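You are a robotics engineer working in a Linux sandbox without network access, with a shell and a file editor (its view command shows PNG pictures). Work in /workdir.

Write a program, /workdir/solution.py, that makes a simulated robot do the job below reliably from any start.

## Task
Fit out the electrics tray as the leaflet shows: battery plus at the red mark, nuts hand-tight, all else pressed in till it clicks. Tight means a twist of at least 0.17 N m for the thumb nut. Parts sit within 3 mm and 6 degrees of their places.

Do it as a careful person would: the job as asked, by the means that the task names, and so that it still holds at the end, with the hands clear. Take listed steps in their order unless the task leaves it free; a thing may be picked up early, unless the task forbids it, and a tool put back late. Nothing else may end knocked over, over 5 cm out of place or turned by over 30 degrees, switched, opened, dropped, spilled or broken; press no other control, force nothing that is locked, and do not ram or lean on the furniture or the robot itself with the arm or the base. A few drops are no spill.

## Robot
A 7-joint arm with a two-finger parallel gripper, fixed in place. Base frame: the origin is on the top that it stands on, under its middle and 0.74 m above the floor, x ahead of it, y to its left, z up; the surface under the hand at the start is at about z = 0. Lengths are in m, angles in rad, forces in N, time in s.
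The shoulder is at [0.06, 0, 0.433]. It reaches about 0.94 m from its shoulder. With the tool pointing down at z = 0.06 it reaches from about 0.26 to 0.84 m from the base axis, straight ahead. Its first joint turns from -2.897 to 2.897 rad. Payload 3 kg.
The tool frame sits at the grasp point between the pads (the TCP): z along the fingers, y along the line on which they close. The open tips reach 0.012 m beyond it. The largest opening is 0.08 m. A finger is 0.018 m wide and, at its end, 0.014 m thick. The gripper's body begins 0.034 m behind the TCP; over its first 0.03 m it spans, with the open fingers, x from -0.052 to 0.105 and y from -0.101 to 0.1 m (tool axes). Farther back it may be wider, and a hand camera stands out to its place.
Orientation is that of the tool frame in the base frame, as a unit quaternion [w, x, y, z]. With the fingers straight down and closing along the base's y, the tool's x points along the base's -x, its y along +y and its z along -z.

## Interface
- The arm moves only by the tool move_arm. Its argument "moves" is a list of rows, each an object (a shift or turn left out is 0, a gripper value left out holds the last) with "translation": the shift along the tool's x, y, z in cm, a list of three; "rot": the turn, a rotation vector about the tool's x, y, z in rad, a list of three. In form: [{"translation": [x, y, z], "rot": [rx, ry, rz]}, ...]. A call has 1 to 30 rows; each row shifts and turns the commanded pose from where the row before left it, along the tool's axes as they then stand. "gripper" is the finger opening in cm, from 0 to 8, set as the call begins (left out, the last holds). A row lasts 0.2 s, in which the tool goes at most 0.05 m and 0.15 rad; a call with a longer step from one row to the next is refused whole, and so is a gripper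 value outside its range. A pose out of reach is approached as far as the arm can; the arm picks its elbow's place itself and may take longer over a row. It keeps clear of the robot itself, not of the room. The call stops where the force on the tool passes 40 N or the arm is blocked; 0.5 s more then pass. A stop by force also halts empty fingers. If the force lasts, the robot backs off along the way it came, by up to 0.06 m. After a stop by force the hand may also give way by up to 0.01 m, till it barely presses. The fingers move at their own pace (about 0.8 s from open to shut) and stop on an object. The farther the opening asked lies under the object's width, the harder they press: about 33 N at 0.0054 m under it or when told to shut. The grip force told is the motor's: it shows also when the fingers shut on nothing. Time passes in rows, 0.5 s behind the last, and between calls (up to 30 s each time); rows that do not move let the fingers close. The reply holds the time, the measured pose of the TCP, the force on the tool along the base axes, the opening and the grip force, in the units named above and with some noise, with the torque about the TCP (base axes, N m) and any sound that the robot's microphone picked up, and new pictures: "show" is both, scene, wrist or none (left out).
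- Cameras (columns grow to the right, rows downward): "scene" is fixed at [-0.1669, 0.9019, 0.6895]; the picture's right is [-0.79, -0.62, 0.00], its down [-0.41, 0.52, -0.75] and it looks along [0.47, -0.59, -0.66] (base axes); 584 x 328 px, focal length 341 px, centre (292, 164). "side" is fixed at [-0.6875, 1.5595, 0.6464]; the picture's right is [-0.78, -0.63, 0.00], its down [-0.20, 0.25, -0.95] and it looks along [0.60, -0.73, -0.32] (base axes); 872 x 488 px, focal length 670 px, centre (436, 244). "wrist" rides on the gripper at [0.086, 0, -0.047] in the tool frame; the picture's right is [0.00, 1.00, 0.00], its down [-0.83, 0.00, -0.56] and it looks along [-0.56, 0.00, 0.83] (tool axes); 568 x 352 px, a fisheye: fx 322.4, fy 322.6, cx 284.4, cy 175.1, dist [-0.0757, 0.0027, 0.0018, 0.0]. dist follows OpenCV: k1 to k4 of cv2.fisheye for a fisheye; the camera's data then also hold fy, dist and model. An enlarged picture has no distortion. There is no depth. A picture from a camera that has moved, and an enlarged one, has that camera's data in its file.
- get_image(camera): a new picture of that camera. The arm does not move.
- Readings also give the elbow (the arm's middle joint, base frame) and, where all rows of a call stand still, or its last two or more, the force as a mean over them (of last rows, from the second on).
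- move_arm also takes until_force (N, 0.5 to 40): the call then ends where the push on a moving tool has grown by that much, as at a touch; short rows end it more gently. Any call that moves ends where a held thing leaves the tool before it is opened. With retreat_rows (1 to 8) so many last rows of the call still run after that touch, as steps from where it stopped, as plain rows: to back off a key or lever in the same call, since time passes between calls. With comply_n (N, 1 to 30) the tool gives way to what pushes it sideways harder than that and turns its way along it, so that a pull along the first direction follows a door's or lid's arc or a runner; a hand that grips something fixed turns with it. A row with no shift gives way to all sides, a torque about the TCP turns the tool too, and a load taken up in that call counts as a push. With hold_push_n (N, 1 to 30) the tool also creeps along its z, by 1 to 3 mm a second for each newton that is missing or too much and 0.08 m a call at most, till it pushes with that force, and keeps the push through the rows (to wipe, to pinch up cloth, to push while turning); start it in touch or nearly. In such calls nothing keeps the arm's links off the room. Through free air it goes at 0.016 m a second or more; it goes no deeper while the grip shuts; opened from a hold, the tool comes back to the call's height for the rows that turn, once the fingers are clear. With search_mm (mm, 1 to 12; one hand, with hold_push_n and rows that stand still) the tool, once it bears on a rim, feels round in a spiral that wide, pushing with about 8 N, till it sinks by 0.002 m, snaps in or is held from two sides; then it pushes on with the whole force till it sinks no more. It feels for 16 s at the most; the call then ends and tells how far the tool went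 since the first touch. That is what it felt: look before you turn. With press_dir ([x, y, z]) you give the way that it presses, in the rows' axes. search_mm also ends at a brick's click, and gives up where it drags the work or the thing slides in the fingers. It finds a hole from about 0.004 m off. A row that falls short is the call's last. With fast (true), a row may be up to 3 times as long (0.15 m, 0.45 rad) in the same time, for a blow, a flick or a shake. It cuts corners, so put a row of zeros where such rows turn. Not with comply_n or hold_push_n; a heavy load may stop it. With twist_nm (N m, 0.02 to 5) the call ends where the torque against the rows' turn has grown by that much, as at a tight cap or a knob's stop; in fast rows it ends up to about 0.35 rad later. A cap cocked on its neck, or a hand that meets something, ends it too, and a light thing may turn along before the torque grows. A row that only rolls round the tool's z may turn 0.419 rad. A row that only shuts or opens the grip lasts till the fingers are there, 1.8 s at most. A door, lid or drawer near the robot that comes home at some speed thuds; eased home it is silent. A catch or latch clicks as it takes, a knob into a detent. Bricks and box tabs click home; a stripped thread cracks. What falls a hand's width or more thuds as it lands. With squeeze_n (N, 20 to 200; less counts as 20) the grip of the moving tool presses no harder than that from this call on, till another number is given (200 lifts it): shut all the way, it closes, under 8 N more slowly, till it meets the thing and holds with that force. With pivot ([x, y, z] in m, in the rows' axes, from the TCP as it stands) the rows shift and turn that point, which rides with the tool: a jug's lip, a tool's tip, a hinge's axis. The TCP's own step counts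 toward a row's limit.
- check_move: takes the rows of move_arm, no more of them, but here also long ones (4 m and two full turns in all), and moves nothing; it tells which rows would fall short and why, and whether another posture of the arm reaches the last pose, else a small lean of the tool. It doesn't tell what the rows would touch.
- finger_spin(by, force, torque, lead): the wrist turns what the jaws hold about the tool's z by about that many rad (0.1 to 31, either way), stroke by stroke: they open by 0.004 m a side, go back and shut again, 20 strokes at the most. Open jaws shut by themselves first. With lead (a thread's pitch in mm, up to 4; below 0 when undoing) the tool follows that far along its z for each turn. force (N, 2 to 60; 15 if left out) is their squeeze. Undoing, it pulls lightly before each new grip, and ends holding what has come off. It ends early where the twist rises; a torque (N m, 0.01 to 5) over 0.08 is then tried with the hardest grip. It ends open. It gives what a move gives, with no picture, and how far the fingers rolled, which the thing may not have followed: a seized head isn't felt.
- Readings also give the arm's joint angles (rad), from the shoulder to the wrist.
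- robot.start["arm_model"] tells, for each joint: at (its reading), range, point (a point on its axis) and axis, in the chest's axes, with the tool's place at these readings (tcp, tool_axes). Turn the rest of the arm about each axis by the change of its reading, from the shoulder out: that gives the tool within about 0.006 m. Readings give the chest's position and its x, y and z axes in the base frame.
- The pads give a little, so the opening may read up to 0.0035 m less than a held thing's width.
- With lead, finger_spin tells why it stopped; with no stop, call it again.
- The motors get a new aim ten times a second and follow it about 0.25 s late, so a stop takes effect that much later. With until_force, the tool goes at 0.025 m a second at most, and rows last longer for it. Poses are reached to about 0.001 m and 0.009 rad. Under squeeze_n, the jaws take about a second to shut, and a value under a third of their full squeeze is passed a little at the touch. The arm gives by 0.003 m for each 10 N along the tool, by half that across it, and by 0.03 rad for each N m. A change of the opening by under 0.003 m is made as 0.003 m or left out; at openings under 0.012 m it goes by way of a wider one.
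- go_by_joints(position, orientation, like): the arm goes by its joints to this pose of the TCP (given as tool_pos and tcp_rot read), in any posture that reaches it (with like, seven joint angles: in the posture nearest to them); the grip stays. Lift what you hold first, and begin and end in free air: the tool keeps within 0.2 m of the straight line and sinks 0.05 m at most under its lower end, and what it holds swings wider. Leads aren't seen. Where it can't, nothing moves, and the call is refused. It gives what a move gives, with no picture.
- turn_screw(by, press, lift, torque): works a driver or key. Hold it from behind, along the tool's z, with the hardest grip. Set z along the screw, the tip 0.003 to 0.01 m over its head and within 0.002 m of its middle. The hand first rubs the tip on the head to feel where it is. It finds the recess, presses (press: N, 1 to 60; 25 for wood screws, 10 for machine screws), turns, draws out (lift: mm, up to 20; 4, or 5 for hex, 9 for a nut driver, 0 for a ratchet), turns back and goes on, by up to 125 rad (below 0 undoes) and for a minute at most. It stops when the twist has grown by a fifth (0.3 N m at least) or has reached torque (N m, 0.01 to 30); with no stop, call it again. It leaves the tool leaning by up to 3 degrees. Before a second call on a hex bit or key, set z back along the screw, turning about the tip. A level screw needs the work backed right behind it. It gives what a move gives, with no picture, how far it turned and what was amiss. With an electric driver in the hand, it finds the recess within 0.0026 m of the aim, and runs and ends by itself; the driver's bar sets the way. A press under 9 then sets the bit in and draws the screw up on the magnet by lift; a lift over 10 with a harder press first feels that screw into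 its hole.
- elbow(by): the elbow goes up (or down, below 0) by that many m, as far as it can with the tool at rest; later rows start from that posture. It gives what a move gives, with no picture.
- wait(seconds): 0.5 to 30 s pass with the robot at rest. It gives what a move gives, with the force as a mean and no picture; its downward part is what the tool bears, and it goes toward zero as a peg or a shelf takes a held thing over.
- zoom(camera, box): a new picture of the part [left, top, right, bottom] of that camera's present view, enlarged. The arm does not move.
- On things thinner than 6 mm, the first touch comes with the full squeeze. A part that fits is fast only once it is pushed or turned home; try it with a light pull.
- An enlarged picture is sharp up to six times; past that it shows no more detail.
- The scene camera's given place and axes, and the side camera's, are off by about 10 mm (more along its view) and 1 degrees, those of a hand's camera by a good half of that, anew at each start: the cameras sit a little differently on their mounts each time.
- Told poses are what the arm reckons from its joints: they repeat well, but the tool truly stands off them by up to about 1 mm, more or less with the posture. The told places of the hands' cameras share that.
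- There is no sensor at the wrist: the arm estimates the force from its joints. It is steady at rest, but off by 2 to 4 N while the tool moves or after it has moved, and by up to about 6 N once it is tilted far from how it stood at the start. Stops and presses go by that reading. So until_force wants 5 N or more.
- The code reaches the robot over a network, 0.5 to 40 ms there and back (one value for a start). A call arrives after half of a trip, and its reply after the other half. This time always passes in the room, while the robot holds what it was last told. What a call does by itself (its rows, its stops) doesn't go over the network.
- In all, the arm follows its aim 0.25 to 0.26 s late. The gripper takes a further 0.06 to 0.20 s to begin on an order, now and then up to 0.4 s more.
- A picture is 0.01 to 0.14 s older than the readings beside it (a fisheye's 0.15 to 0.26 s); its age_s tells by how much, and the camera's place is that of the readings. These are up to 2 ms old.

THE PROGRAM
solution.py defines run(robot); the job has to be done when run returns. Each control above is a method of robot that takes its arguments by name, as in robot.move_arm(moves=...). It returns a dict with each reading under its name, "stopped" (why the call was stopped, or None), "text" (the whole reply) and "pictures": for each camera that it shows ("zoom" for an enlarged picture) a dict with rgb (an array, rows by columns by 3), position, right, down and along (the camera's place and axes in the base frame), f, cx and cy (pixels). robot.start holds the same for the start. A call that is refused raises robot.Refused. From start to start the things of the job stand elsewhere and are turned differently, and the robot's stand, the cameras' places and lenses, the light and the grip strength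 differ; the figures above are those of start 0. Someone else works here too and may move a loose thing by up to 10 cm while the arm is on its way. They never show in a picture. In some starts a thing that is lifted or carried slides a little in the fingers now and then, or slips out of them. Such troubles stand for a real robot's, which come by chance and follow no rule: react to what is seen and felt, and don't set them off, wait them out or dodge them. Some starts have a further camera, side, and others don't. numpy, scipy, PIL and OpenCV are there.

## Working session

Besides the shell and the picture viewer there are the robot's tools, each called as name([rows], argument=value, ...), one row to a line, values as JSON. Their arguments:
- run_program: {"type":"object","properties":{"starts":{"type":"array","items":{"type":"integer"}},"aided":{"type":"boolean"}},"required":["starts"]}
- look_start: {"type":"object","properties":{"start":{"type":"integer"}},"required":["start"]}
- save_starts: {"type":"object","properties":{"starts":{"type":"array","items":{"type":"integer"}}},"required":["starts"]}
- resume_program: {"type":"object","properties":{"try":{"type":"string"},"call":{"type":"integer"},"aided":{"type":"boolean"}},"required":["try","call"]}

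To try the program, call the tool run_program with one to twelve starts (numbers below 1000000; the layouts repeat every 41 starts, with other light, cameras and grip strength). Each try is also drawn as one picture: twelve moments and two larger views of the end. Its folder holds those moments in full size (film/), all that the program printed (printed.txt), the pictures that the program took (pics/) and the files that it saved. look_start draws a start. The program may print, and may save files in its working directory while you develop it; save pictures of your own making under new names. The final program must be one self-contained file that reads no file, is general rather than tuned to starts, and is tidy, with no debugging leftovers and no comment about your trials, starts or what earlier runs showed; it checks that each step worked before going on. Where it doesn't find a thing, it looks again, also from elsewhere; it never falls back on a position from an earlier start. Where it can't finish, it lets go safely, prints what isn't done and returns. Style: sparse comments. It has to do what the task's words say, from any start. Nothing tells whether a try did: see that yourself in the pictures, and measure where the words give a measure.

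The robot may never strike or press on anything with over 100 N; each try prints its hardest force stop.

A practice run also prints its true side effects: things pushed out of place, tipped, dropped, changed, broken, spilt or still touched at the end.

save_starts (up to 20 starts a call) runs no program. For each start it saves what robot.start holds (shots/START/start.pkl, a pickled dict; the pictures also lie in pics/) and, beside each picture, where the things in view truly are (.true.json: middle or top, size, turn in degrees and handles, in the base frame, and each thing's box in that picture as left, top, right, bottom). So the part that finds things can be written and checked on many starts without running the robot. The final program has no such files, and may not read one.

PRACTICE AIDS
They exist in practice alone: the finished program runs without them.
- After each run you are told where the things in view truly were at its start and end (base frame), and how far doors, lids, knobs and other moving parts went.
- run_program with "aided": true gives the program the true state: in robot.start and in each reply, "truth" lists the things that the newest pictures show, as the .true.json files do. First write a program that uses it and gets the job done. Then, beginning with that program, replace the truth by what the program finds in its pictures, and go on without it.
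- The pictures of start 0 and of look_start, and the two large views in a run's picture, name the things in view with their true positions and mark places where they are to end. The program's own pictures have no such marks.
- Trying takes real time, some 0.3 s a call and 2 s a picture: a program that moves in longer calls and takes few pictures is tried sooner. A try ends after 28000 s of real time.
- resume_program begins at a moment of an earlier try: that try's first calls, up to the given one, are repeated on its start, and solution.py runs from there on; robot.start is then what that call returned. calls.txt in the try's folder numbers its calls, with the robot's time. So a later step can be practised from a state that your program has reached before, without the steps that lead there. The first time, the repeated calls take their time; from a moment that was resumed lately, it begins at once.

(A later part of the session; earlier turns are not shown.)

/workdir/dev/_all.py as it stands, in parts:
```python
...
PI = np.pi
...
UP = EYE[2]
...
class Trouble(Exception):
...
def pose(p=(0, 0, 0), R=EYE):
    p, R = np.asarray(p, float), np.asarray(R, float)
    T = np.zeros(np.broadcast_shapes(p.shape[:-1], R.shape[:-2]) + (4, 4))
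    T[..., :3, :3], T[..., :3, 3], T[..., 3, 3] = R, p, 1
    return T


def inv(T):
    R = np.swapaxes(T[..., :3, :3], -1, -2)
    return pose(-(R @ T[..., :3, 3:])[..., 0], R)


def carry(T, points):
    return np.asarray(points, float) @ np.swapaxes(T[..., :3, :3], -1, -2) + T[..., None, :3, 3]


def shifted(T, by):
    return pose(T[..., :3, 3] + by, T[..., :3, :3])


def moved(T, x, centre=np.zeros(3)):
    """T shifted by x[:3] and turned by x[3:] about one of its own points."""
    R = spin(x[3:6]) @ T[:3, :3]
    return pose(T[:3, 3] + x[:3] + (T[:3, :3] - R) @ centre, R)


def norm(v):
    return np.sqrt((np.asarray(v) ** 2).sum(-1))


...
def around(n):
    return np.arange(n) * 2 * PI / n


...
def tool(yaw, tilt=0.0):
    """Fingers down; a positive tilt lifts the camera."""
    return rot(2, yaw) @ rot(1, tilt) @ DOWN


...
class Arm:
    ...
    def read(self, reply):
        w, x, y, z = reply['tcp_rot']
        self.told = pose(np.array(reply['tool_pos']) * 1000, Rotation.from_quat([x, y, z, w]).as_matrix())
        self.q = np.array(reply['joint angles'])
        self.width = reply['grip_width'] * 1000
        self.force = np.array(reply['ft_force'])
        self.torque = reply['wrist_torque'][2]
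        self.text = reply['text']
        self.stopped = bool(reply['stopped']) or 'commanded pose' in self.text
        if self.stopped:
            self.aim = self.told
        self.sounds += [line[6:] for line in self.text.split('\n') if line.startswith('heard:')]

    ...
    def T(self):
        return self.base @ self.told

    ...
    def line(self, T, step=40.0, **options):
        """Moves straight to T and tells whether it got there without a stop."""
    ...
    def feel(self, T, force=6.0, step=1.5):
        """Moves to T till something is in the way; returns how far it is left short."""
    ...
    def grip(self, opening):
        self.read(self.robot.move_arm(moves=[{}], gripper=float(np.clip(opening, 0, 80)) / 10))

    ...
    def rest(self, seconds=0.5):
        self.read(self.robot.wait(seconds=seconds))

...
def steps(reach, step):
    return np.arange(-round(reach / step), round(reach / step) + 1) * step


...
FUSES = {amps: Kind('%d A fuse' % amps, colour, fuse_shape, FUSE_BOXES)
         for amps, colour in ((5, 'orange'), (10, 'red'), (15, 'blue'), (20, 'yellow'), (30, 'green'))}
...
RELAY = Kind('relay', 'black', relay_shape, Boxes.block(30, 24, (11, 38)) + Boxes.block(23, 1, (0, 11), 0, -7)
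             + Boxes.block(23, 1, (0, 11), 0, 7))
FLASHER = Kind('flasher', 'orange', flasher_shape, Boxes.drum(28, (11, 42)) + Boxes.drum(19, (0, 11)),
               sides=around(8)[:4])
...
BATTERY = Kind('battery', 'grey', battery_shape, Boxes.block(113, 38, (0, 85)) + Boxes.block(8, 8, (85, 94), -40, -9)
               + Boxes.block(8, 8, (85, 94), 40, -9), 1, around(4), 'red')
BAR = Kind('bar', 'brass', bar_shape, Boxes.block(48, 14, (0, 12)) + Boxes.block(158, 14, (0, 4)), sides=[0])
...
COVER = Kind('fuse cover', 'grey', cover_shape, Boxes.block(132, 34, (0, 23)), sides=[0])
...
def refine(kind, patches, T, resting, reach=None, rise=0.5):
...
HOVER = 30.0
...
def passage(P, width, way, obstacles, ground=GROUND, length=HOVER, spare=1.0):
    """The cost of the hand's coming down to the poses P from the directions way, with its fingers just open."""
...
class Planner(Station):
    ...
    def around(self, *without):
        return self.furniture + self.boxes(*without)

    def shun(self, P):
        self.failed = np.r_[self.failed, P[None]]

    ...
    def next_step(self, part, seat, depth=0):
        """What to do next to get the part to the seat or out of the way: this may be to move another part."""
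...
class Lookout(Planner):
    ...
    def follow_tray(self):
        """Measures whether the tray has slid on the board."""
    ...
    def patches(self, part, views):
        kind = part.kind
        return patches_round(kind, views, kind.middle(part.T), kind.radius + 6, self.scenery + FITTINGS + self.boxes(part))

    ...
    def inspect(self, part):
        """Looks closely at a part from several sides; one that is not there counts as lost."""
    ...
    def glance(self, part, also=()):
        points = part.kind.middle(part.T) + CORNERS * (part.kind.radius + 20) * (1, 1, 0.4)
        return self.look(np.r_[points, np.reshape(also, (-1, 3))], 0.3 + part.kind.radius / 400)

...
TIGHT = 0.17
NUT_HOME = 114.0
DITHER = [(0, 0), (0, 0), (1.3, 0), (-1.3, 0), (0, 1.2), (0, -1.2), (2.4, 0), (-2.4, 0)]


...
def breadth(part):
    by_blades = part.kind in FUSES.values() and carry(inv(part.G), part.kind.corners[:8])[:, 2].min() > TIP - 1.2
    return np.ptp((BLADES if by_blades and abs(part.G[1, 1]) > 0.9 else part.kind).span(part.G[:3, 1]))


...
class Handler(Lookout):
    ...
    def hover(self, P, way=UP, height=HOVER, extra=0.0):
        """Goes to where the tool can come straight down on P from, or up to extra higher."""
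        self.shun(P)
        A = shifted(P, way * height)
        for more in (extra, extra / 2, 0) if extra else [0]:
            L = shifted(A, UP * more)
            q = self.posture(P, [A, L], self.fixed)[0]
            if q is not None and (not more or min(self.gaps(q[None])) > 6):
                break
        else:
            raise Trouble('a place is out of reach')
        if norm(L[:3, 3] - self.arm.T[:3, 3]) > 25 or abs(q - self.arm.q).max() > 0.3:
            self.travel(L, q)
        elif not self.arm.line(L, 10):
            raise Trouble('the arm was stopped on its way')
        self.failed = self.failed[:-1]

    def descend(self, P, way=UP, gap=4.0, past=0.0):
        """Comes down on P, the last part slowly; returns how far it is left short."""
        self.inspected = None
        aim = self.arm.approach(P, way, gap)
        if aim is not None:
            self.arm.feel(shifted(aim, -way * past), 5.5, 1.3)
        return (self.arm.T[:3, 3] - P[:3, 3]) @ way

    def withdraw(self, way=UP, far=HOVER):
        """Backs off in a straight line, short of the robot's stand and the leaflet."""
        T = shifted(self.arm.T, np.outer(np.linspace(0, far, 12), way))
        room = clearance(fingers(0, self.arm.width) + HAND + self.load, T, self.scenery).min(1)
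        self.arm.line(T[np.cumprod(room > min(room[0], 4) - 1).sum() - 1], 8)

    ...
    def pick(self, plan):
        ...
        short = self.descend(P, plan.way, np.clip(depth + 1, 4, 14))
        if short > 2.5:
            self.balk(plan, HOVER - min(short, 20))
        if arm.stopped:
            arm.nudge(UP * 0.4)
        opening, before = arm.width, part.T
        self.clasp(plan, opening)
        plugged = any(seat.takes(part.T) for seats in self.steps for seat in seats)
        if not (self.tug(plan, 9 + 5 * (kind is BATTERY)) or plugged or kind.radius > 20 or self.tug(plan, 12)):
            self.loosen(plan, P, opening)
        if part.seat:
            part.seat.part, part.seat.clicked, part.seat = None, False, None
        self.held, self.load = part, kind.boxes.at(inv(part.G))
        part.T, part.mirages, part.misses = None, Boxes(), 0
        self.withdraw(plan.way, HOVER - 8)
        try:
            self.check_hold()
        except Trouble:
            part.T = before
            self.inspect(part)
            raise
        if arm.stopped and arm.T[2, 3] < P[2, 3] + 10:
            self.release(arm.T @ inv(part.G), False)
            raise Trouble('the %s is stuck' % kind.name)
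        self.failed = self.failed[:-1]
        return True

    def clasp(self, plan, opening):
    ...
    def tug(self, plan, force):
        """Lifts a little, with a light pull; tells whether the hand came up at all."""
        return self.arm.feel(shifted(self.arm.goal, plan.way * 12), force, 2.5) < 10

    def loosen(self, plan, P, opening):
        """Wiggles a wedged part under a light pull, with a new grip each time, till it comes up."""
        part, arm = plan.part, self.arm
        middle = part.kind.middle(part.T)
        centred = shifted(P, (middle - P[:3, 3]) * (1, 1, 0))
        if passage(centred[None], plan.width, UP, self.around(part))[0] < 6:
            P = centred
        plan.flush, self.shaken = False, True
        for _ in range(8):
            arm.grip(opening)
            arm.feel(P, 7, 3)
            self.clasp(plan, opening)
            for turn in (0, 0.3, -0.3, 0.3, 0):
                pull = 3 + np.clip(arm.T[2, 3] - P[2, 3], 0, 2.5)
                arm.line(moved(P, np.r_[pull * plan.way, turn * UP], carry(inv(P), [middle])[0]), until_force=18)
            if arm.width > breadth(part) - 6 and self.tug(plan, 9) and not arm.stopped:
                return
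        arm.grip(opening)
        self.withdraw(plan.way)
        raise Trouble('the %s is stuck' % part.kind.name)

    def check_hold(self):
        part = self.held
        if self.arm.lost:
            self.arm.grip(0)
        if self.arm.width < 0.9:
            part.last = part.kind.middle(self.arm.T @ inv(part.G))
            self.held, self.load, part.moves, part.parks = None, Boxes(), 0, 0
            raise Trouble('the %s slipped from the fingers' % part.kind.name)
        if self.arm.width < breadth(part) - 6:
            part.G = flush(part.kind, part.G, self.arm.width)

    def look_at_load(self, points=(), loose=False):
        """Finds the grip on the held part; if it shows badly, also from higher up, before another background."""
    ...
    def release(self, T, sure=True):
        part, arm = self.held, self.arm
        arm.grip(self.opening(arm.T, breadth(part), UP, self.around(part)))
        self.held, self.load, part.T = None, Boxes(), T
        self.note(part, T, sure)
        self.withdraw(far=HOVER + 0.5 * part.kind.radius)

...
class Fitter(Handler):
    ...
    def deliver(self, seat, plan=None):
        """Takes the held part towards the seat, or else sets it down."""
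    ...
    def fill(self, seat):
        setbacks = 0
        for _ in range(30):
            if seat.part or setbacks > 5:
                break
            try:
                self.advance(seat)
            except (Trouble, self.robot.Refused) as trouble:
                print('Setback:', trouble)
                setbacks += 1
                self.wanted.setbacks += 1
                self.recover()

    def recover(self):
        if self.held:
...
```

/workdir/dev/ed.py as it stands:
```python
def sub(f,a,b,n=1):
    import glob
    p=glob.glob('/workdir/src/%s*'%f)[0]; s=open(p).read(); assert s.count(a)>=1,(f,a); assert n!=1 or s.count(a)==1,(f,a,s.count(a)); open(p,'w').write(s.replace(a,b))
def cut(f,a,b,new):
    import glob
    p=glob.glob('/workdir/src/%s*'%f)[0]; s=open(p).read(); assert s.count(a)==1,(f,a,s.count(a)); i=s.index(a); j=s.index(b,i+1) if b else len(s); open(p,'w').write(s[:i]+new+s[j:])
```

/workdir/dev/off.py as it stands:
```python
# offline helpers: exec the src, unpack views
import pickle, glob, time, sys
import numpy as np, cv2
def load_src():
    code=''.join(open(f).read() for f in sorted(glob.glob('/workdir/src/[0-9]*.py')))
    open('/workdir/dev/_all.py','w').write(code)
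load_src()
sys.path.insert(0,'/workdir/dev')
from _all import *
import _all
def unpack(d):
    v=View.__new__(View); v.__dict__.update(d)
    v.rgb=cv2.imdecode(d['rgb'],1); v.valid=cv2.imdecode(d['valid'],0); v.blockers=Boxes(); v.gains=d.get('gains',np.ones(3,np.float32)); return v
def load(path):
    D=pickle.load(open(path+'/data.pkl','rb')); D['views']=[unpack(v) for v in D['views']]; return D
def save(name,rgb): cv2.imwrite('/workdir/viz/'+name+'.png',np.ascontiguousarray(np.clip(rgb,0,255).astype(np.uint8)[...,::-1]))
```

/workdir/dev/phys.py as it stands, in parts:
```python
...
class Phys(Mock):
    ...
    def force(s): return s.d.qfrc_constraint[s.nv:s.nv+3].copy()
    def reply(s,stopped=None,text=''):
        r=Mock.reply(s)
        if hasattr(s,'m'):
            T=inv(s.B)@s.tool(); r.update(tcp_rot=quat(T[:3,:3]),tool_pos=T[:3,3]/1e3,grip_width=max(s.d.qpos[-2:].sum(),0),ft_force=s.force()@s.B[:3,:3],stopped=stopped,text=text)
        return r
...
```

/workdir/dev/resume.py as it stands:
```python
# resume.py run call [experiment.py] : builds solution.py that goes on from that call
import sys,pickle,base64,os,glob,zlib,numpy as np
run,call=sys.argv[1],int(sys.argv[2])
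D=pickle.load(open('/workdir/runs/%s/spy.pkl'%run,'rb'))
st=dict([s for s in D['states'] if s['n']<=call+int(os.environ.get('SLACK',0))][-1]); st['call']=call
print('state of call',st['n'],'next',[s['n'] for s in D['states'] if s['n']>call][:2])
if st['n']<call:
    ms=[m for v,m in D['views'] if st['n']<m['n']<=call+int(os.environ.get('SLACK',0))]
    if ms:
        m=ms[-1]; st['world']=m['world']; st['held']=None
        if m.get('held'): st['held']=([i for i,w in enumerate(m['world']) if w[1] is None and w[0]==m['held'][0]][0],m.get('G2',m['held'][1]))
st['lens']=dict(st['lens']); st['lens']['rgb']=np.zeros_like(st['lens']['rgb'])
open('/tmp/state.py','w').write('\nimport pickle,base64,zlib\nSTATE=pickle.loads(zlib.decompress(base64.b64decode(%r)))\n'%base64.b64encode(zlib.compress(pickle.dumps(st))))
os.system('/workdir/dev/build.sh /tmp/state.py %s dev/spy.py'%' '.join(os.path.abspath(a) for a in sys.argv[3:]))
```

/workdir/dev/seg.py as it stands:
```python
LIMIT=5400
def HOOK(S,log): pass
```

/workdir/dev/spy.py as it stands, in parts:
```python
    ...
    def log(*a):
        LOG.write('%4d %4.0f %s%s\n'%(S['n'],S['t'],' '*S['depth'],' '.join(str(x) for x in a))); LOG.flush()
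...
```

```bash
cd /workdir; for r in runs/058_* runs/050_* runs/051_* runs/046_*; do [ -f $r/printed.txt ] && echo "$(basename $r) setbacks $(grep -c Setback $r/printed.txt) | $(tail -2 $r/printed.txt | cut -c1-70 | tr '\n' '|')"; done; grep -n -A14 'loosen' runs/058_start242/log.txt | cut -c1-150 | head -40; grep -n "class Part" -A28 src/*.py | cut -c1-170; sed -n 1,30p src/10_geometry.py
```

```text
058_start197 setbacks 5 | The tray is fitted out.|robot 2141 s, real 3415 s, cpu 181 s, calls 1359, rss 310|
058_start242 setbacks 3 | Setback: there is no way to take hold of the flasher|robot 3163 s, real 5402 s, cpu 355 s, calls 1972, rss 329|
058_start243 setbacks 4 | Not done: flasher, regulator, ignition unit, battery, bar, thumb nut, |robot 2153 s, real 3765 s, cpu 579 s, calls 1583, rss 450|
058_start244 setbacks 1 | The tray is fitted out.|robot 2558 s, real 3996 s, cpu 245 s, calls 1601, rss 312|
058_start245 setbacks 6 | The tray is fitted out.|robot 1955 s, real 3052 s, cpu 155 s, calls 1222, rss 303|
058_start246 setbacks 1 | The tray is fitted out.|robot 1868 s, real 3081 s, cpu 173 s, calls 1160, rss 299|
058_start247 setbacks 3 | The tray is fitted out.|robot 2096 s, real 3304 s, cpu 190 s, calls 1306, rss 312|
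058_start248 setbacks 2 | The tray is fitted out.|robot 2314 s, real 3574 s, cpu 222 s, calls 1424, rss 312|
058_start249 setbacks 5 | The tray is fitted out.|robot 2065 s, real 3290 s, cpu 168 s, calls 1269, rss 313|
058_start250 setbacks 0 | The tray is fitted out.|robot 2262 s, real 3519 s, cpu 152 s, calls 1439, rss 307|
050_start151 setbacks 1 | The tray is fitted out.|robot 1932 s, real 2575 s, cpu 133 s, calls 1204, rss 1530|
050_start152 setbacks 6 | The tray is fitted out.|robot 1956 s, real 2622 s, cpu 135 s, calls 1217, rss 1525|
050_start153 setbacks 1 | The tray is fitted out.|robot 1925 s, real 2601 s, cpu 132 s, calls 1236, rss 1528|
050_start154 setbacks 3 | The tray is fitted out.|robot 2214 s, real 3020 s, cpu 148 s, calls 1431, rss 1530|
050_start156 setbacks 6 | Setback: the relay slipped from the fingers|robot 3785 s, real 5408 s, cpu 1116 s, calls 2716, rss 1549|
050_start157 setbacks 3 | The tray is fitted out.|robot 1869 s, real 2631 s, cpu 108 s, calls 1210, rss 1574|
050_start158 setbacks 3 | The tray is fitted out.|robot 2095 s, real 2900 s, cpu 153 s, calls 1335, rss 1533|
050_start160 setbacks 4 | Not done: 10 A fuse, fuse cover, relay, relay, flasher, regulator, ign|robot 1567 s, real 2134 s, cpu 251 s, calls 1290, rss 333|
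050_start178 setbacks 1 | The tray is fitted out.|robot 2094 s, real 2932 s, cpu 145 s, calls 1296, rss 1542|
046_start108 setbacks 2 | Not done: 15 A fuse, fuse cover, relay, relay, flasher, regulator, ign|robot 2597 s, real 2580 s, cpu 364 s, calls 1739|
046_start120 setbacks 3 | Setback: the fingers missed the 30 A fuse|robot 3490 s, real 4245 s, cpu 356 s, calls 2486|
046_start121 setbacks 4 | Not done: fuse cover, relay, relay, flasher, regulator, ignition unit,|robot 2020 s, real 2232 s, cpu 229 s, calls 1350|
046_start122 setbacks 5 | Not done: battery|robot 1995 s, real 2433 s, cpu 282 s, calls 1215|
046_start145 setbacks 2 | The tray is fitted out.|robot 2201 s, real 2490 s, cpu 185 s, calls 1312|
046_start84 setbacks 0 | Not done: fuse cover|robot 2096 s, real 2334 s, cpu 154 s, calls 1332|
046_start87 setbacks 1 | Not done: fuse cover|robot 2028 s, real 2422 s, cpu 153 s, calls 1291|
046_start90 setbacks 1 | Not done: fuse cover|robot 1957 s, real 2340 s, cpu 175 s, calls 1187|
046_start94 setbacks 2 | Not done: fuse cover|robot 2418 s, real 3002 s, cpu 303 s, calls 1412|
046_start98 setbacks 0 | Not done: fuse cover|robot 2201 s, real 2650 s, cpu 183 s, calls 1283|
135: 250  331  loosen Plan(0.9 10 A fuse P=[288.  119.1  34. ]/y-134,t0 Seat-48^0 w19 ) [286.3 119.3  34. ]/y-133,t0 30.90
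136- 259  341   . move [290.  122.3  36.9] F [-2.5 -0.9  0.2] w17.9 ['stopped in row 2: UF']
137- 268  351   . move [291.6 122.3  35.5] F [-2.6 -3.9 -0.2] w18.0 ['stopped in row 2: UF']
138- 277  362   . move [291.5 122.5  35.3] F [ 1.5 -0.8  2.1] w18.0 ['stopped in row 3: UF']
139- 287  373 = True 
140- 289  374 view 35 (568, 568) drift [0. 0. 0.] tool [290.1 123.7  73.2]/y-133,t0
141- 289  374 in_hand 1.44 shift [-0.3  0.1 -5.6] turn [-1.2  1.6  0.8] w18.0 
142- 289  374 ending <10 A fuse None> 19.33 [10 A fuse -48] = Plan(4.7   Slot180^4  ) 
143- 289  374 park [180. -10.  13.]/y0,t180 [10 A fuse 180]
144- 293  379  view 36 (568, 568) drift [ 0.7 -0.2  0.5] tool [181.2 -10.3  50.5]/y-179,t-1
145- 293  379  in_hand 1.54 shift [0.  0.7 0.7] turn [-0.7  0.5 -0.2] w18.0 
146- 298  384  descend [181.   -9.4  32.9]/y-179,t-2 = 0.60 
147- 298  384  release [180. -10.   9.]/y0,t180 False
148- 300  386 = True 
149- 300  386 follow_tray 
src/62_planner.py:93:class Part:
src/62_planner.py-94-    """T is None while the part is lost or held. A sure part can be reached for without a closer look."""
src/62_planner.py-95-
src/62_planner.py-96-    def __init__(self, kind):
src/62_planner.py-97-        self.kind, self.T, self.G, self.seat = kind, None, None, None
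src/62_planner.py-98-        self.sure = False
src/62_planner.py-99-        self.last = None
src/62_planner.py-100-        self.moves = self.parks = self.setbacks = self.misses = 0
src/62_planner.py-101-        self.mirages = Boxes()
src/62_planner.py-102-
src/62_planner.py-103-    @property
src/62_planner.py-104-    def trapped(self):
src/62_planner.py-105-        return bool(levers(self.kind, self.T))
src/62_planner.py-106-
src/62_planner.py-107-    @property
src/62_planner.py-108-    def centred(self):
src/62_planner.py-109-        """The grip as the fingers have it: they have some play on the hand, and go with the part."""
src/62_planner.py-110-        reach = carry(inv(self.G), self.kind.corners)[:, 1]
src/62_planner.py-111-        return self.G @ pose(EYE[1] * (reach.max() + reach.min()) / 2)
src/62_planner.py-112-
src/62_planner.py-113-    def remoteness(self, seat):
src/62_planner.py-114-        if self.T is None:
src/62_planner.py-115-            return np.inf
src/62_planner.py-116-        return norm(self.T[:3, 3] - seat.T[:3, 3]) + 300 * self.setbacks - 900 * (self.moves > 0 or seat.takes(self.T))
src/62_planner.py-117-
src/62_planner.py-118-
src/62_planner.py-119-class Plan:
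src/62_planner.py-120-    """A pinch (the tool at P, coming from the direction way) and the pose that the part ends in; or a push."""
src/62_planner.py-121-
"""Fits out the electrics tray.

Lengths are in mm. Places are in the board's frame: its origin is on the table
under the middle of the tray, X runs to the right and Y towards the leaflet.
A part's origin is the middle of its foot, with z up as it is fitted.
"""
import functools
import itertools

import cv2
import numpy as np
from scipy.sparse import csr_matrix
from scipy.sparse.csgraph import dijkstra
from scipy.spatial.transform import Rotation

PI = np.pi
EYE = np.eye(3)
UP = EYE[2]
DOWN = np.diag([-1.0, 1.0, -1.0])
CORNERS = np.array(list(itertools.product((-1.0, 1.0), repeat=3)))


class Trouble(Exception):
    pass


# ---------------------------------------------------------------- geometry

def rot(axis, angle):
    angle = np.asarray(angle, float)
```

```bash
cd /workdir; python3 - <<'EOF'
import glob,re
for f in sorted(glob.glob('runs/058_*/log.txt')+glob.glob('runs/050_*/log.txt')+glob.glob('runs/046_*/log.txt')):
    L=[(int(l.split()[1]),l.split('######')[1].split('rss')[0].strip()) for l in open(f) if '######' in l]
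    g=sorted([(b[0]-a[0],a[1]) for a,b in zip(L,L[1:])])[::-1][:3]
    print(f.split('/')[1],g)
EOF
grep -n "time\b\|'t'" src/*.py | head; grep -n "def next_step" -A42 src/62_planner.py
```

```text
046_start108 [(434, '[15 A fuse -68]'), (309, '[30 A fuse -8]'), (213, '[5 A fuse -108]')]
046_start120 [(284, '[20 A fuse -28]'), (258, '[5 A fuse -108]'), (150, '[30 A fuse -8]')]
046_start121 [(524, '[15 A fuse -68]'), (206, '[10 A fuse -48]'), (180, '[10 A fuse -88]')]
046_start122 [(485, '[thumb nut 25]'), (163, '[20 A fuse -28]'), (114, '[bar -45]')]
046_start145 [(485, '[thumb nut 25]'), (218, '[5 A fuse -108]'), (149, '[15 A fuse -68]')]
046_start84 [(478, '[thumb nut 25]'), (341, '[15 A fuse -68]'), (149, '[30 A fuse -8]')]
046_start87 [(474, '[thumb nut 25]'), (183, '[regulator 95]'), (172, '[30 A fuse -8]')]
046_start90 [(490, '[thumb nut 25]'), (218, '[15 A fuse -68]'), (201, '[5 A fuse -108]')]
046_start94 [(494, '[thumb nut 25]'), (192, '[10 A fuse -48]'), (168, '[20 A fuse -28]')]
046_start98 [(547, '[thumb nut 25]'), (260, '[30 A fuse -8]'), (181, '[15 A fuse -68]')]
050_start151 [(495, '[thumb nut 25]'), (211, '[30 A fuse -8]'), (173, '[5 A fuse -108]')]
050_start152 [(491, '[thumb nut 25]'), (233, '[15 A fuse -68]'), (151, '[10 A fuse -48]')]
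050_start153 [(499, '[thumb nut 25]'), (212, '[10 A fuse -88]'), (167, '[10 A fuse -48]')]
050_start154 [(483, '[thumb nut 25]'), (260, '[5 A fuse -108]'), (250, '[10 A fuse -48]')]
050_start156 [(316, '[5 A fuse -108]'), (270, '[15 A fuse -68]'), (207, '[relay -35]')]
050_start157 [(623, '[thumb nut 25]'), (132, '[15 A fuse -68]'), (117, '[fuse cover -58]')]
050_start158 [(488, '[thumb nut 25]'), (263, '[10 A fuse -48]'), (148, '[5 A fuse -108]')]
050_start160 [(215, '[10 A fuse -48]'), (206, '[30 A fuse -8]'), (187, '[10 A fuse -88]')]
050_start178 [(531, '[thumb nut 25]'), (257, '[15 A fuse -68]'), (161, '[fuse cover -58]')]
058_start197 [(554, '[thumb nut 25]'), (143, '[20 A fuse -28]'), (142, '[relay -35]')]
058_start242 [(855, '[relay -35]'), (265, '[flasher 30]'), (146, '[10 A fuse -48]')]
058_start243 [(217, '[15 A fuse -68]'), (206, '[5 A fuse -108]'), (141, '[30 A fuse -8]')]
058_start244 [(797, '[thumb nut 25]'), (292, '[10 A fuse -88]'), (260, '[10 A fuse -48]')]
058_start245 [(492, '[thumb nut 25]'), (171, '[15 A fuse -68]'), (162, '[20 A fuse -28]')]
058_start246 [(490, '[thumb nut 25]'), (233, '[30 A fuse -8]'), (117, '[15 A fuse -68]')]
058_start247 [(488, '[thumb nut 25]'), (196, '[10 A fuse -48]'), (164, '[30 A fuse -8]')]
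058_start248 [(489, '[thumb nut 25]'), (344, '[15 A fuse -68]'), (248, '[20 A fuse -28]')]
058_start249 [(507, '[thumb nut 25]'), (348, '[30 A fuse -8]'), (148, '[10 A fuse -88]')]
058_start250 [(503, '[thumb nut 25]'), (230, '[30 A fuse -8]'), (216, '[20 A fuse -28]')]
src/80_fitter.py:157:        """Wiggles a wedged part under a light pull, with a new grip each time, till it comes up."""
466:    def next_step(self, part, seat, depth=0):
467-        """What to do next to get the part to the seat or out of the way: this may be to move another part."""
468-        best = self.pinch(part, part.T, seat)
469-        if best.cost < 10 + 2 * part.moves:
470-            return best
471-        if depth < 2:
472-            best = cheaper(best, self.drag(part, seat, limit=min(best.cost, 38)))
473-        if depth == 0 and best.cost > 16:
474-            best = cheaper(best, self.shove(part, seat, limit=min(best.cost, 25)))
475-        sites = [part.kind.middle(part.T)] + ([seat.T[:3, 3]] if seat else [])
476-        near = [(p.kind.boxes.at(p.T).distance(np.array(sites)).min(), p) for p in self.parts
477-                if p is not part and p.T is not None and not p.seat]
478-        near = [p for gap, p in sorted(near, key=lambda item: item[0]) if gap < 130][:5]
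479-        for without in [[p] for p in near] + [near[:n] for n in range(2, len(near) + 1)]:
480-            limit = min(best.cost, 40) - (STEP + 2) * len(without)
481-            if depth > 1 or limit < 2 or (len(without) > 1 and best.cost < 20):
482-                break
483-            freed = self.pinch(part, part.T, seat, without, limit)
484-            if depth == 0 and min(best.cost, freed.cost) > 20 and (len(without) == len(near) or without[0] in near[:2]):
485-                freed = self.shove(part, seat, without, limit)
486-            if freed.cost < np.inf:
487-                plan = self.next_step(without[0], None, depth + 1)
488-                plan.cost += freed.cost + (STEP + 2) * (len(without) - 1) - 2
489-                best = cheaper(best, plan)
490-        return best
491-
492-    def clearing(self, part):
493-        """The last resort: to take away the nearest thing, even one that is plugged in."""
494-        plugs = FUSES.values() if part.kind in FUSES.values() else (RELAY, FLASHER, REGULATOR, IGNITION)
495-        gaps = {p: p.kind.boxes.at(p.T).distance(carry(part.T, part.kind.corners)).min() for p in self.parts
496-                if p is not part and p.T is not None and (not p.seat or p.kind in plugs)}
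497-        for other in sorted(gaps, key=gaps.get):
498-            plan = self.pinch(other, other.T, None) if gaps[other] < 70 else Plan()
499-            if plan.cost < np.inf:
500-                return plan
501-        return Plan()
502-
503-
504-SLOTS = ([(x + 10, y, PLATE_TOP, top) for x, y, _, _, top in FUSE_SOCKETS[:-1]]
505-         + [(x, y, BOARD_TOP, top) for x, y, _, _, top in HOLDERS[:6]])
506-
507-
508-def leaflet():
```

```bash
cd /workdir; grep -A22 -m1 '###### \[battery' runs/058_start250/log.txt | cut -c1-170; grep -n "'t'" dev/mock.py dev/spy.py | head -5 | cut -c1-200; grep -n "class Seat" -A32 src/*.py | cut -c1-170; cd dev; cat ed.py; cat build.sh; python3 - <<'EOF'
import pickle
D=pickle.load(open('/workdir/runs/058_start250/spy.pkl','rb')); print(D.keys())
EOF
```

```text
1114 1553 ###### [battery -45] rss 307
1114 1553 next_step <battery [-265.2  109.8   56.1]> [battery -45] = Plan(1.9 battery P=[-265.2  109.8   82.1]/y-180,t0 Seat-45^0 w38 ) 
1114 1553 pick Plan(1.9 battery P=[-265.2  109.8   82.1]/y-180,t0 Seat-45^0 w38 )
1119 1559  view 136 (568, 568) drift [-0.   0.4  0.6] tool [-265.3  109.2  165.3]/y-180,t0
1119 1559  sighted battery True Find([-265.2  109.7   56.1] z[0.0, -0.0, 1.0] 0.91 R)   moved 0.2
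1122 1566  descend [-265.2  109.7   82.1]/y-179,t0 [0. 0. 1.] 14.00 = 1.16 
1125 1570 = True 
1125 1570 insert [-45.  58.  25.]/y0,t180 [battery -45]
1132 1577  view 137 (568, 568) drift [ 0.3  0.6 -0.4] tool [-44.4  57.7 134.6]/y-180,t0
1132 1577  in_hand 1.55 shift [-0.   0.2 -0.5] turn [-0.  -0.1 -0.1] w37.8 
1135 1583  drive [-44.9  58.1  98.7]/y-180,t0 [battery -45] = -0.70 
1136 1584  release [-44.7  57.9  25. ]/y0,t180
1140 1588  view 138 (568, 568) drift [ 0.4  0.1 -0.7] tool [-44.6  57.5 164.4]/y-180,t0
1140 1588  sighted  True Find([-44.2  58.   72. ] z[-0.0, -0.0, 1.0] 0.90 R)   moved 0.5
1140 1588 = True 
1140 1588 finish <battery [-44.2  58.   72. ]> [battery -45]
1140 1588 ###### [bar -45] rss 307
1140 1588 next_step <bar [-265.2   40.    21.7]> [bar -45] = Plan(0.5 bar P=[-265.2   40.    32.9]/y-89,t0 Seat-45^0 w48 ) 
1140 1588 pick Plan(0.5 bar P=[-265.2   40.    32.9]/y-89,t0 Seat-45^0 w48 )
1145 1594  view 139 (568, 568) drift [-0.1  0.2  0.5] tool [-265.8   39.8  119.8]/y-90,t0
1145 1594  sighted bar True Find([-265.4   39.2   21.7] z[0.0, -0.0, 1.0] 0.87 R)   moved 0.8
1151 1602  descend [-265.4   39.2   32.9]/y-90,t0 [0. 0. 1.] 7.75 = -0.01 
1154 1606 = True 
dev/spy.py:5:    LOG=open('log.txt','w'); S={'t':0,'n':0,'truth':[],'depth':0,'F':None,'views':[],'t0':time.time(),'cpu':time.process_time()}
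dev/spy.py:8:        LOG.write('%4d %4.0f %s%s\n'%(S['n'],S['t'],' '*S['depth'],' '.join(str(x) for x in a))); LOG.flush()
dev/spy.py:18:                S['t']=r.get('t',S['t'])
dev/spy.py:142:        print('robot %.0f s, real %.0f s, cpu %.0f s, calls %d, rss %d'%(S['t'],time.time()-S['t0'],time.process_time()-S['cpu'],S['n'],__import__('resource').getrusage(0).ru_maxrss/102
src/62_planner.py:3:class Seat:
src/62_planner.py-4-    """A place that takes a part from above. The part is clear of it while its foot is over entry."""
src/62_planner.py-5-
src/62_planner.py-6-    def __init__(self, kind, x, y, foot, entry):
src/62_planner.py-7-        self.kind, self.T, self.entry = kind, pose((x, y, foot)), entry
src/62_planner.py-8-        self.clicks, self.play = kind not in (BATTERY, BAR, NUT), 3.5 * (kind is NUT)
src/62_planner.py-9-        self.part, self.clicked, self.tries, self.doubts = None, False, 0, 0
src/62_planner.py-10-
src/62_planner.py-11-    def poses(self, G):
src/62_planner.py-12-        """For each grip, the poses in which to let go of the part, and their costs."""
src/62_planner.py-13-        ends = self.T @ pose(R=rot(2, around(24 if self.kind.round else self.kind.fold)))
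src/62_planner.py-14-        tilt = np.arccos(np.clip(-G[:, 2, 2], -1, 1))
src/62_planner.py-15-        cost = np.where(tilt < 0.8, 4.5 * tilt + 3 * tilt ** 2, np.inf)
src/62_planner.py-16-        if self.kind is NUT:
src/62_planner.py-17-            cost = np.where(tilt < 0.1, cost + norm(G[:, :2, 3]), np.inf)
src/62_planner.py-18-        if self.kind is REGULATOR:  # seen across the fins, one fin is easily taken for the next
src/62_planner.py-19-            cost = cost + 2.5 * (abs(G[:, 0, 1]) < 0.7)
src/62_planner.py-20-        return np.broadcast_to(ends, (len(G),) + ends.shape), np.outer(cost, np.ones(len(ends)))
src/62_planner.py-21-
src/62_planner.py-22-    def miss(self, T):
src/62_planner.py-23-        """How far a part at T is from sitting here: sideways, upwards and by turn."""
src/62_planner.py-24-        d = T[:3, 3] - self.T[:3, 3]
src/62_planner.py-25-        turns = [angle_between(T[:3, 2], UP)]
src/62_planner.py-26-        if not self.kind.round:
src/62_planner.py-27-            turns = [norm(spin_of(rot(2, yaw) @ T[:3, :3])) for yaw in around(self.kind.fold)]
src/62_planner.py-28-        return norm(d[:2]), d[2], min(turns)
src/62_planner.py-29-
src/62_planner.py-30-    def takes(self, T):
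src/62_planner.py-31-        """Whether a part at T has entered far enough to be pressed home."""
src/62_planner.py-32-        aside, _, turn = self.miss(T)
src/62_planner.py-33-        return aside < 3.5 + self.play and T[2, 3] < self.entry - 1 and turn < (0.3 if self.clicks else 0.08)
src/62_planner.py-34-
src/62_planner.py-35-    def has(self, T):
def sub(f,a,b,n=1):
    import glob
    p=glob.glob('/workdir/src/%s*'%f)[0]; s=open(p).read(); assert s.count(a)>=1,(f,a); assert n!=1 or s.count(a)==1,(f,a,s.count(a)); open(p,'w').write(s.replace(a,b))
def cut(f,a,b,new):
    import glob
    p=glob.glob('/workdir/src/%s*'%f)[0]; s=open(p).read(); assert s.count(a)==1,(f,a,s.count(a)); i=s.index(a); j=s.index(b,i+1) if b else len(s); open(p,'w').write(s[:i]+new+s[j:])
#!/bin/bash
# build.sh [extra files]: src/*.py + extras -> solution.py
cd /workdir; cat src/[0-9]*.py "$@" > solution.py; python3 -c "import ast;ast.parse(open('solution.py').read())"
dict_keys(['views', 'states'])
```

```bash
cd /workdir/dev; cp -r ../src src_v2i; cat > e.py <<'EOF'
from ed import *
sub('20',"        self.q = np.array(reply['joint angles'])\n","        self.time, self.q = reply['t'], np.array(reply['joint angles'])\n")
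sub('62',"self.part, self.clicked, self.tries, self.doubts = None, False, 0, 0","self.part, self.clicked = None, False\n        self.tries = self.doubts = self.seconds = 0")
sub('62',"        self.sure = False\n        self.last = None\n","        self.sure = self.wedged = False\n        self.last = None\n")
sub('80',"NUT_HOME = 114.0\n","NUT_HOME = 114.0\nPATIENCE = 1100.0\n")
sub('80',"""        self.shun(P)
        part.sure = False
        arm.line(shifted(P, plan.way * HOVER), 10)
""","""        self.shun(P)
        part.sure, idle = False, arm.force[2]
        arm.line(shifted(P, plan.way * HOVER), 10)
""")
sub('80',"""        if not (self.tug(plan, 9 + 5 * (kind is BATTERY)) or plugged or kind.radius > 20 or self.tug(plan, 12)):
            self.loosen(plan, P, opening)
""","""        pinned = not plugged and kind not in (BATTERY, BAR, COVER)
        if (pinned and part.wedged) or not (self.tug(plan, 9 + 5 * (kind is BATTERY)) or not pinned or self.tug(plan, 12)):
            self.loosen(plan, P, opening)
""")
sub('80',"""        if arm.stopped and arm.T[2, 3] < P[2, 3] + 10:
            self.release(arm.T @ inv(part.G), False)
            raise Trouble('the %s is stuck' % kind.name)
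""","""        part.wedged = (arm.stopped and arm.T[2, 3] < P[2, 3] + 10) or (pinned and self.burdened(idle))
        if part.wedged:
            self.shaken = True
            arm.feel(P, 20, 3)
            self.release(before, False)
            raise Trouble('the %s is stuck' % kind.name)
""")
cut('80',"    def loosen(self, plan, P, opening):","    def check_hold(self):",'''    def burdened(self, idle):
        """Tells whether more than a part's weight hangs on the hand."""
        if idle - self.arm.force[2] > 10:
            self.arm.rest()
        return idle - self.arm.force[2] > 12

    def loosen(self, plan, P, opening):
        """Wiggles a wedged part under a light pull, with a new grip each time, till it comes up."""
        part, arm = plan.part, self.arm
        middle, rise = part.kind.middle(part.T), 2.5 if part.kind in FUSES.values() else 10
        centred = shifted(P, (middle - P[:3, 3]) * (1, 1, 0))
        if passage(centred[None], plan.width, UP, self.around(part))[0] < 6:
            P = centred
        plan.flush, self.shaken = False, True
        for swing in (0.3, 0.3, 0.5, 0.8, 0.3, 0.5, 0.8, 0.8):
            arm.grip(opening)
            arm.feel(P, 7, 3)
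            self.clasp(plan, opening)
            for turn in (0, swing, -swing, swing, 0):
                pull = 3 + np.clip(arm.T[2, 3] - P[2, 3], 0, rise)
                arm.line(moved(P, np.r_[pull * plan.way, turn * UP], carry(inv(P), [middle])[0]), until_force=22)
            if arm.width > breadth(part) - 6 and self.tug(plan, 9) and not arm.stopped:
                return
        arm.grip(opening)
        self.withdraw(plan.way)
        raise Trouble('the %s is stuck' % part.kind.name)

''')
sub('80',"""            if seat.part or setbacks > 5:
                break
            try:
""","""            if seat.part or setbacks > 5 or seat.seconds > PATIENCE:
                break
            start = self.arm.time
            try:
""")
sub('80',"""                self.wanted.setbacks += 1
                self.recover()
""","""                self.wanted.setbacks += 1
                self.recover()
            seat.seconds += self.arm.time - start
""")
EOF
python3 e.py; cat > x.py <<'EOF'

LIMIT=900
def EXPERIMENT(F,log,S):
    arm=F.arm
    for KIND,AT,step,IDX in ((FUSES[10],(291,124,20),0,2),(RELAY,(300.6,9.9,28.6),2,0)):
        p=min([p for p in F.parts if p.kind is KIND],key=lambda p:norm(p.kind.middle(p.T)-AT))
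        for i in range(3):
            try:
                F.inspect(p); seat=F.steps[step][IDX]
                plan=F.next_step(p,seat); t=arm.time
                r=F.pick(plan); print('pick',plan.part.kind.name,r,arm.time-t,arm.force)
                if r:
                    F.look_at_load(loose=True); F.deliver(None)
                    if plan.part is p: break
            except Trouble as e: print(e); F.recover()
    F.follow_tray(); print(F.tray_shift)
EOF
python3 resume.py 058_start242 60 x.py; grep -n "seconds\|doubts" spy.py | cut -c1-220
```

```text
state of call 60 next [83, 105]
```

resume_program(try="058_start242", call=60)

```text
start 242: the program ran to its end; ended at 176 s after 96 calls; force stops 0; side effects: none; picture: runs/064_start242/film.png
truly, at the start (base frame, m): scooter battery middle [0.395, 0.645, 0.056], turned -90.0 degrees; hold-down bar middle [0.325, 0.645, 0.022], turned -90.0 degrees; five amp fuse middle [0.199, 0.211, 0.012], turned -11.0 degrees; ten amp fuse middle [0.418, 0.126, 0.012], turned -75.0 degrees; fifteen amp fuse middle [0.416, 0.146, 0.012], turned -80.0 degrees; ten amp fuse middle [0.409, 0.089, 0.02], turned 136.0 degrees; twenty amp fuse middle [0.373, 0.098, 0.012], turned 142.0 degrees; thirty amp fuse middle [0.307, 0.144, 0.012], turned 10.0 degrees; thumb nut middle [0.27, 0.69, 0.017], turned -90.0 degrees; thumb nut middle [0.28, 0.619, 0.017], turned -157.0 degrees; terminal cap middle [0.143, 0.718, 0.008], turned -72.0 degrees; terminal cap middle [0.181, 0.627, 0.017], turned -67.0 degrees; square relay middle [0.371, 0.196, 0.021], turned -13.0 degrees; square relay middle [0.295, 0.079, 0.029], turned 46.0 degrees; ignition unit middle [0.474, 0.406, 0.012], turned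 -177.0 degrees; finned regulator middle [0.369, 0.141, 0.028], turned -90.0 degrees
truly, at the end (base frame, m): scooter battery middle [0.395, 0.645, 0.056], turned -90.0 degrees; hold-down bar middle [0.325, 0.645, 0.022], turned -90.0 degrees; five amp fuse middle [0.199, 0.211, 0.012], turned -11.0 degrees; ten amp fuse middle [0.418, 0.126, 0.012], turned -75.0 degrees; fifteen amp fuse middle [0.416, 0.146, 0.012], turned -80.0 degrees; ten amp fuse middle [0.465, -0.06, 0.003], turned -179.0 degrees; twenty amp fuse middle [0.373, 0.098, 0.012], turned 142.0 degrees; thirty amp fuse middle [0.307, 0.144, 0.012], turned 10.0 degrees; thumb nut middle [0.27, 0.69, 0.017], turned -90.0 degrees; thumb nut middle [0.28, 0.619, 0.017], turned -157.0 degrees; terminal cap middle [0.143, 0.718, 0.008], turned -72.0 degrees; terminal cap middle [0.181, 0.627, 0.017], turned -67.0 degrees; square relay middle [0.371, 0.197, 0.021], turned -13.0 degrees; square relay middle [0.145, 0.46, 0.019], turned 180.0 degrees; ignition unit middle [0.474, 0.406, 0.012], turned -177.0 degrees; finned regulator middle [0.369, 0.141, 0.028], turned -90.0 degrees
pick 10 A fuse True 35.900000000000006 [ 0.6 -1.1 -0.1]
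pick relay True 25.400000000000006 [ 1.6 -2.1  0.3]
None
robot 176 s, real 141 s, cpu 7 s, calls 156, rss 170
```

```bash
cd /workdir/dev; cat > x.py <<'EOF'

LIMIT=900
def EXPERIMENT(F,log,S):
    arm=F.arm
    p=min([p for p in F.parts if p.kind is KIND],key=lambda p:norm(p.kind.middle(p.T)-AT))
    mid=p.kind.middle(p.T)
    rd=arm.read
    def read(r): rd(r); arm.tq=r['wrist_torque']
    arm.read=read
    for rnd in range(3):
        P=pose(mid+UP*1,tool(-PI/2)); op=44
        arm.grip(op); F.hover(P); v=F.glance(p)
        f=max((refine(p.kind,F.patches(p,[v]),shifted(p.T,UP*l),True,rise=2) for l in (0,3,6)),key=lambda f:f.score); print('seen',p.kind.middle(f.T).round(1),f.T[:3,2].round(2),f.share)
        arm.line(shifted(P,UP*HOVER),10); F.descend(P,UP,14); P=arm.goal; arm.grip(0)
        foot=carry(inv(P),[p.T[:3,3]+UP*6])[0]
        def rise(): return (carry(arm.T,[foot])[0]-carry(P,[foot])[0])
        out=[]
        for a in (0.3,-0.3)*(3 if rnd==0 else 7)+(0,):
            pull=(7 if rnd==0 else 4.5)+max(rise()[2],0)
            arm.line(moved(P,np.r_[pull*UP,a*P[:3,0]],foot)); out.append('%.1f/%.0f/%.1f'%(rise()[2],arm.force[2],arm.width))
            if rise()[2]>15: break
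        print(' '.join(out))
        arm.line(shifted(P,UP*(rise()[2]+5))); arm.rest(); print('up',rise(),arm.force)
        if arm.force[2]>-5 and rnd: F.withdraw(); F.glance(p); print('free?',arm.force,arm.width); return
        arm.line(shifted(P,UP*rise()[2])); arm.grip(op); F.withdraw()
    F.inspect(p); print(p.kind.middle(p.T),p.T[:3,2])
KIND,AT=FLASHER,(275,158,31)
EOF
python3 resume.py 058_start243 170 x.py
```

```text
state of call 170 next [192, 219]
```

resume_program(try="058_start243", call=170)

```text
start 243: the program ran to its end; ended at 325 s after 77 calls; force stops 0; side effects: none; picture: runs/065_start243/film.png
truly, at the start (base frame, m): scooter battery middle [0.395, 0.445, 0.056], turned -90.0 degrees; hold-down bar middle [0.325, 0.445, 0.022], turned -90.0 degrees; five amp fuse middle [0.296, -0.048, 0.012], turned -62.0 degrees; ten amp fuse middle [0.373, -0.179, 0.012], turned -90.0 degrees; fifteen amp fuse middle [0.325, -0.206, 0.003], turned -123.0 degrees; ten amp fuse middle [0.275, -0.062, 0.018], turned -90.0 degrees; twenty amp fuse middle [0.138, 0.266, 0.003], turned 119.0 degrees; thirty amp fuse middle [0.304, 0.004, 0.012], turned 166.0 degrees; thumb nut middle [0.254, 0.534, 0.017], turned 53.0 degrees; thumb nut middle [0.284, 0.424, 0.017], turned -153.0 degrees; terminal cap middle [0.205, 0.585, 0.008], turned 27.0 degrees; terminal cap middle [0.224, 0.349, 0.017], turned 172.0 degrees; square relay middle [0.408, -0.026, 0.028], turned -97.0 degrees; square relay middle [0.273, -0.191, 0.018], turned -49.0 degrees; ignition unit middle [0.475, 0.119, 0.012], turned 80.0 degrees; finned regulator middle [0.412, -0.207, 0.02], turned 165.0 degrees
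truly, at the end (base frame, m): scooter battery middle [0.394, 0.444, 0.056], turned -90.0 degrees; hold-down bar middle [0.324, 0.445, 0.022], turned -90.0 degrees; five amp fuse middle [0.292, -0.049, 0.012], turned -63.0 degrees; ten amp fuse middle [0.369, -0.18, 0.012], turned -90.0 degrees; fifteen amp fuse middle [0.325, -0.206, 0.003], turned -123.0 degrees; ten amp fuse middle [0.271, -0.062, 0.018], turned -90.0 degrees; twenty amp fuse middle [0.138, 0.266, 0.003], turned 119.0 degrees; thirty amp fuse middle [0.301, 0.003, 0.012], turned 165.0 degrees; thumb nut middle [0.254, 0.534, 0.017], turned 52.0 degrees; thumb nut middle [0.283, 0.424, 0.017], turned -153.0 degrees; terminal cap middle [0.205, 0.585, 0.008], turned 27.0 degrees; terminal cap middle [0.223, 0.349, 0.017], turned 172.0 degrees; square relay middle [0.405, -0.027, 0.028], turned -98.0 degrees; square relay middle [0.271, -0.192, 0.018], turned -45.0 degrees; ignition unit middle [0.475, 0.119, 0.012], turned 80.0 degrees; finned regulator middle [0.412, -0.207, 0.02], turned 165.0 degrees
seen [275.4 158.9  36.9] [-0.  0.  1.] 0.8164574933035081
4.5/-6/27.2 5.4/-12/27.2 7.9/-14/27.2 7.9/-13/27.2 11.3/-19/27.0 13.3/-20/27.2 16.1/-25/26.8
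up [ 1.1  0.  17. ] [ -5.5   0.2 -10.2]
seen [276.1 159.   36.9] [-0.  0.  1.] 0.8091592334156251
4.9/-8/27.4 5.6/-11/27.4 8.1/-8/27.2 8.2/-15/27.2 10.8/-19/27.2 10.1/-5/27.2 12.7/-11/26.8 13.1/-15/27.2 16.1/-12/27.0
up [-0.9  0.8 17.5] [ 0.7 -5.7 -7.2]
seen [274.5 158.6  36.6] [-0.  0.  1.] 0.8134396090051941
3.9/-3/27.2 4.8/-9/27.4 7.3/-15/27.2 7.6/-12/27.2 9.7/-12/27.2 10.3/-14/27.2 12.7/-12/27.2 13.2/-16/27.2 15.7/-8/27.2
up [-0.3 -0.5 18. ] [ -1.7  -1.1 -11.5]
[274.4 158.4  37.4] [-0. -0.  1.]
robot 325 s, real 104 s, cpu 4 s, calls 247, rss 126
```

```bash
cd /workdir; dev/build.sh dev/seg.py dev/spy.py; python3 -m pyflakes solution.py 2>/dev/null | head; rm -rf dev/src_v2j; cp -r src dev/src_v2j; free -m | head -2; df -h /workdir | tail -1
```

```text
               total        used        free      shared  buff/cache   available
Mem:            3984         416        3429          13         408        3567
/dev/vda        252G   13G   69G  16% /
```

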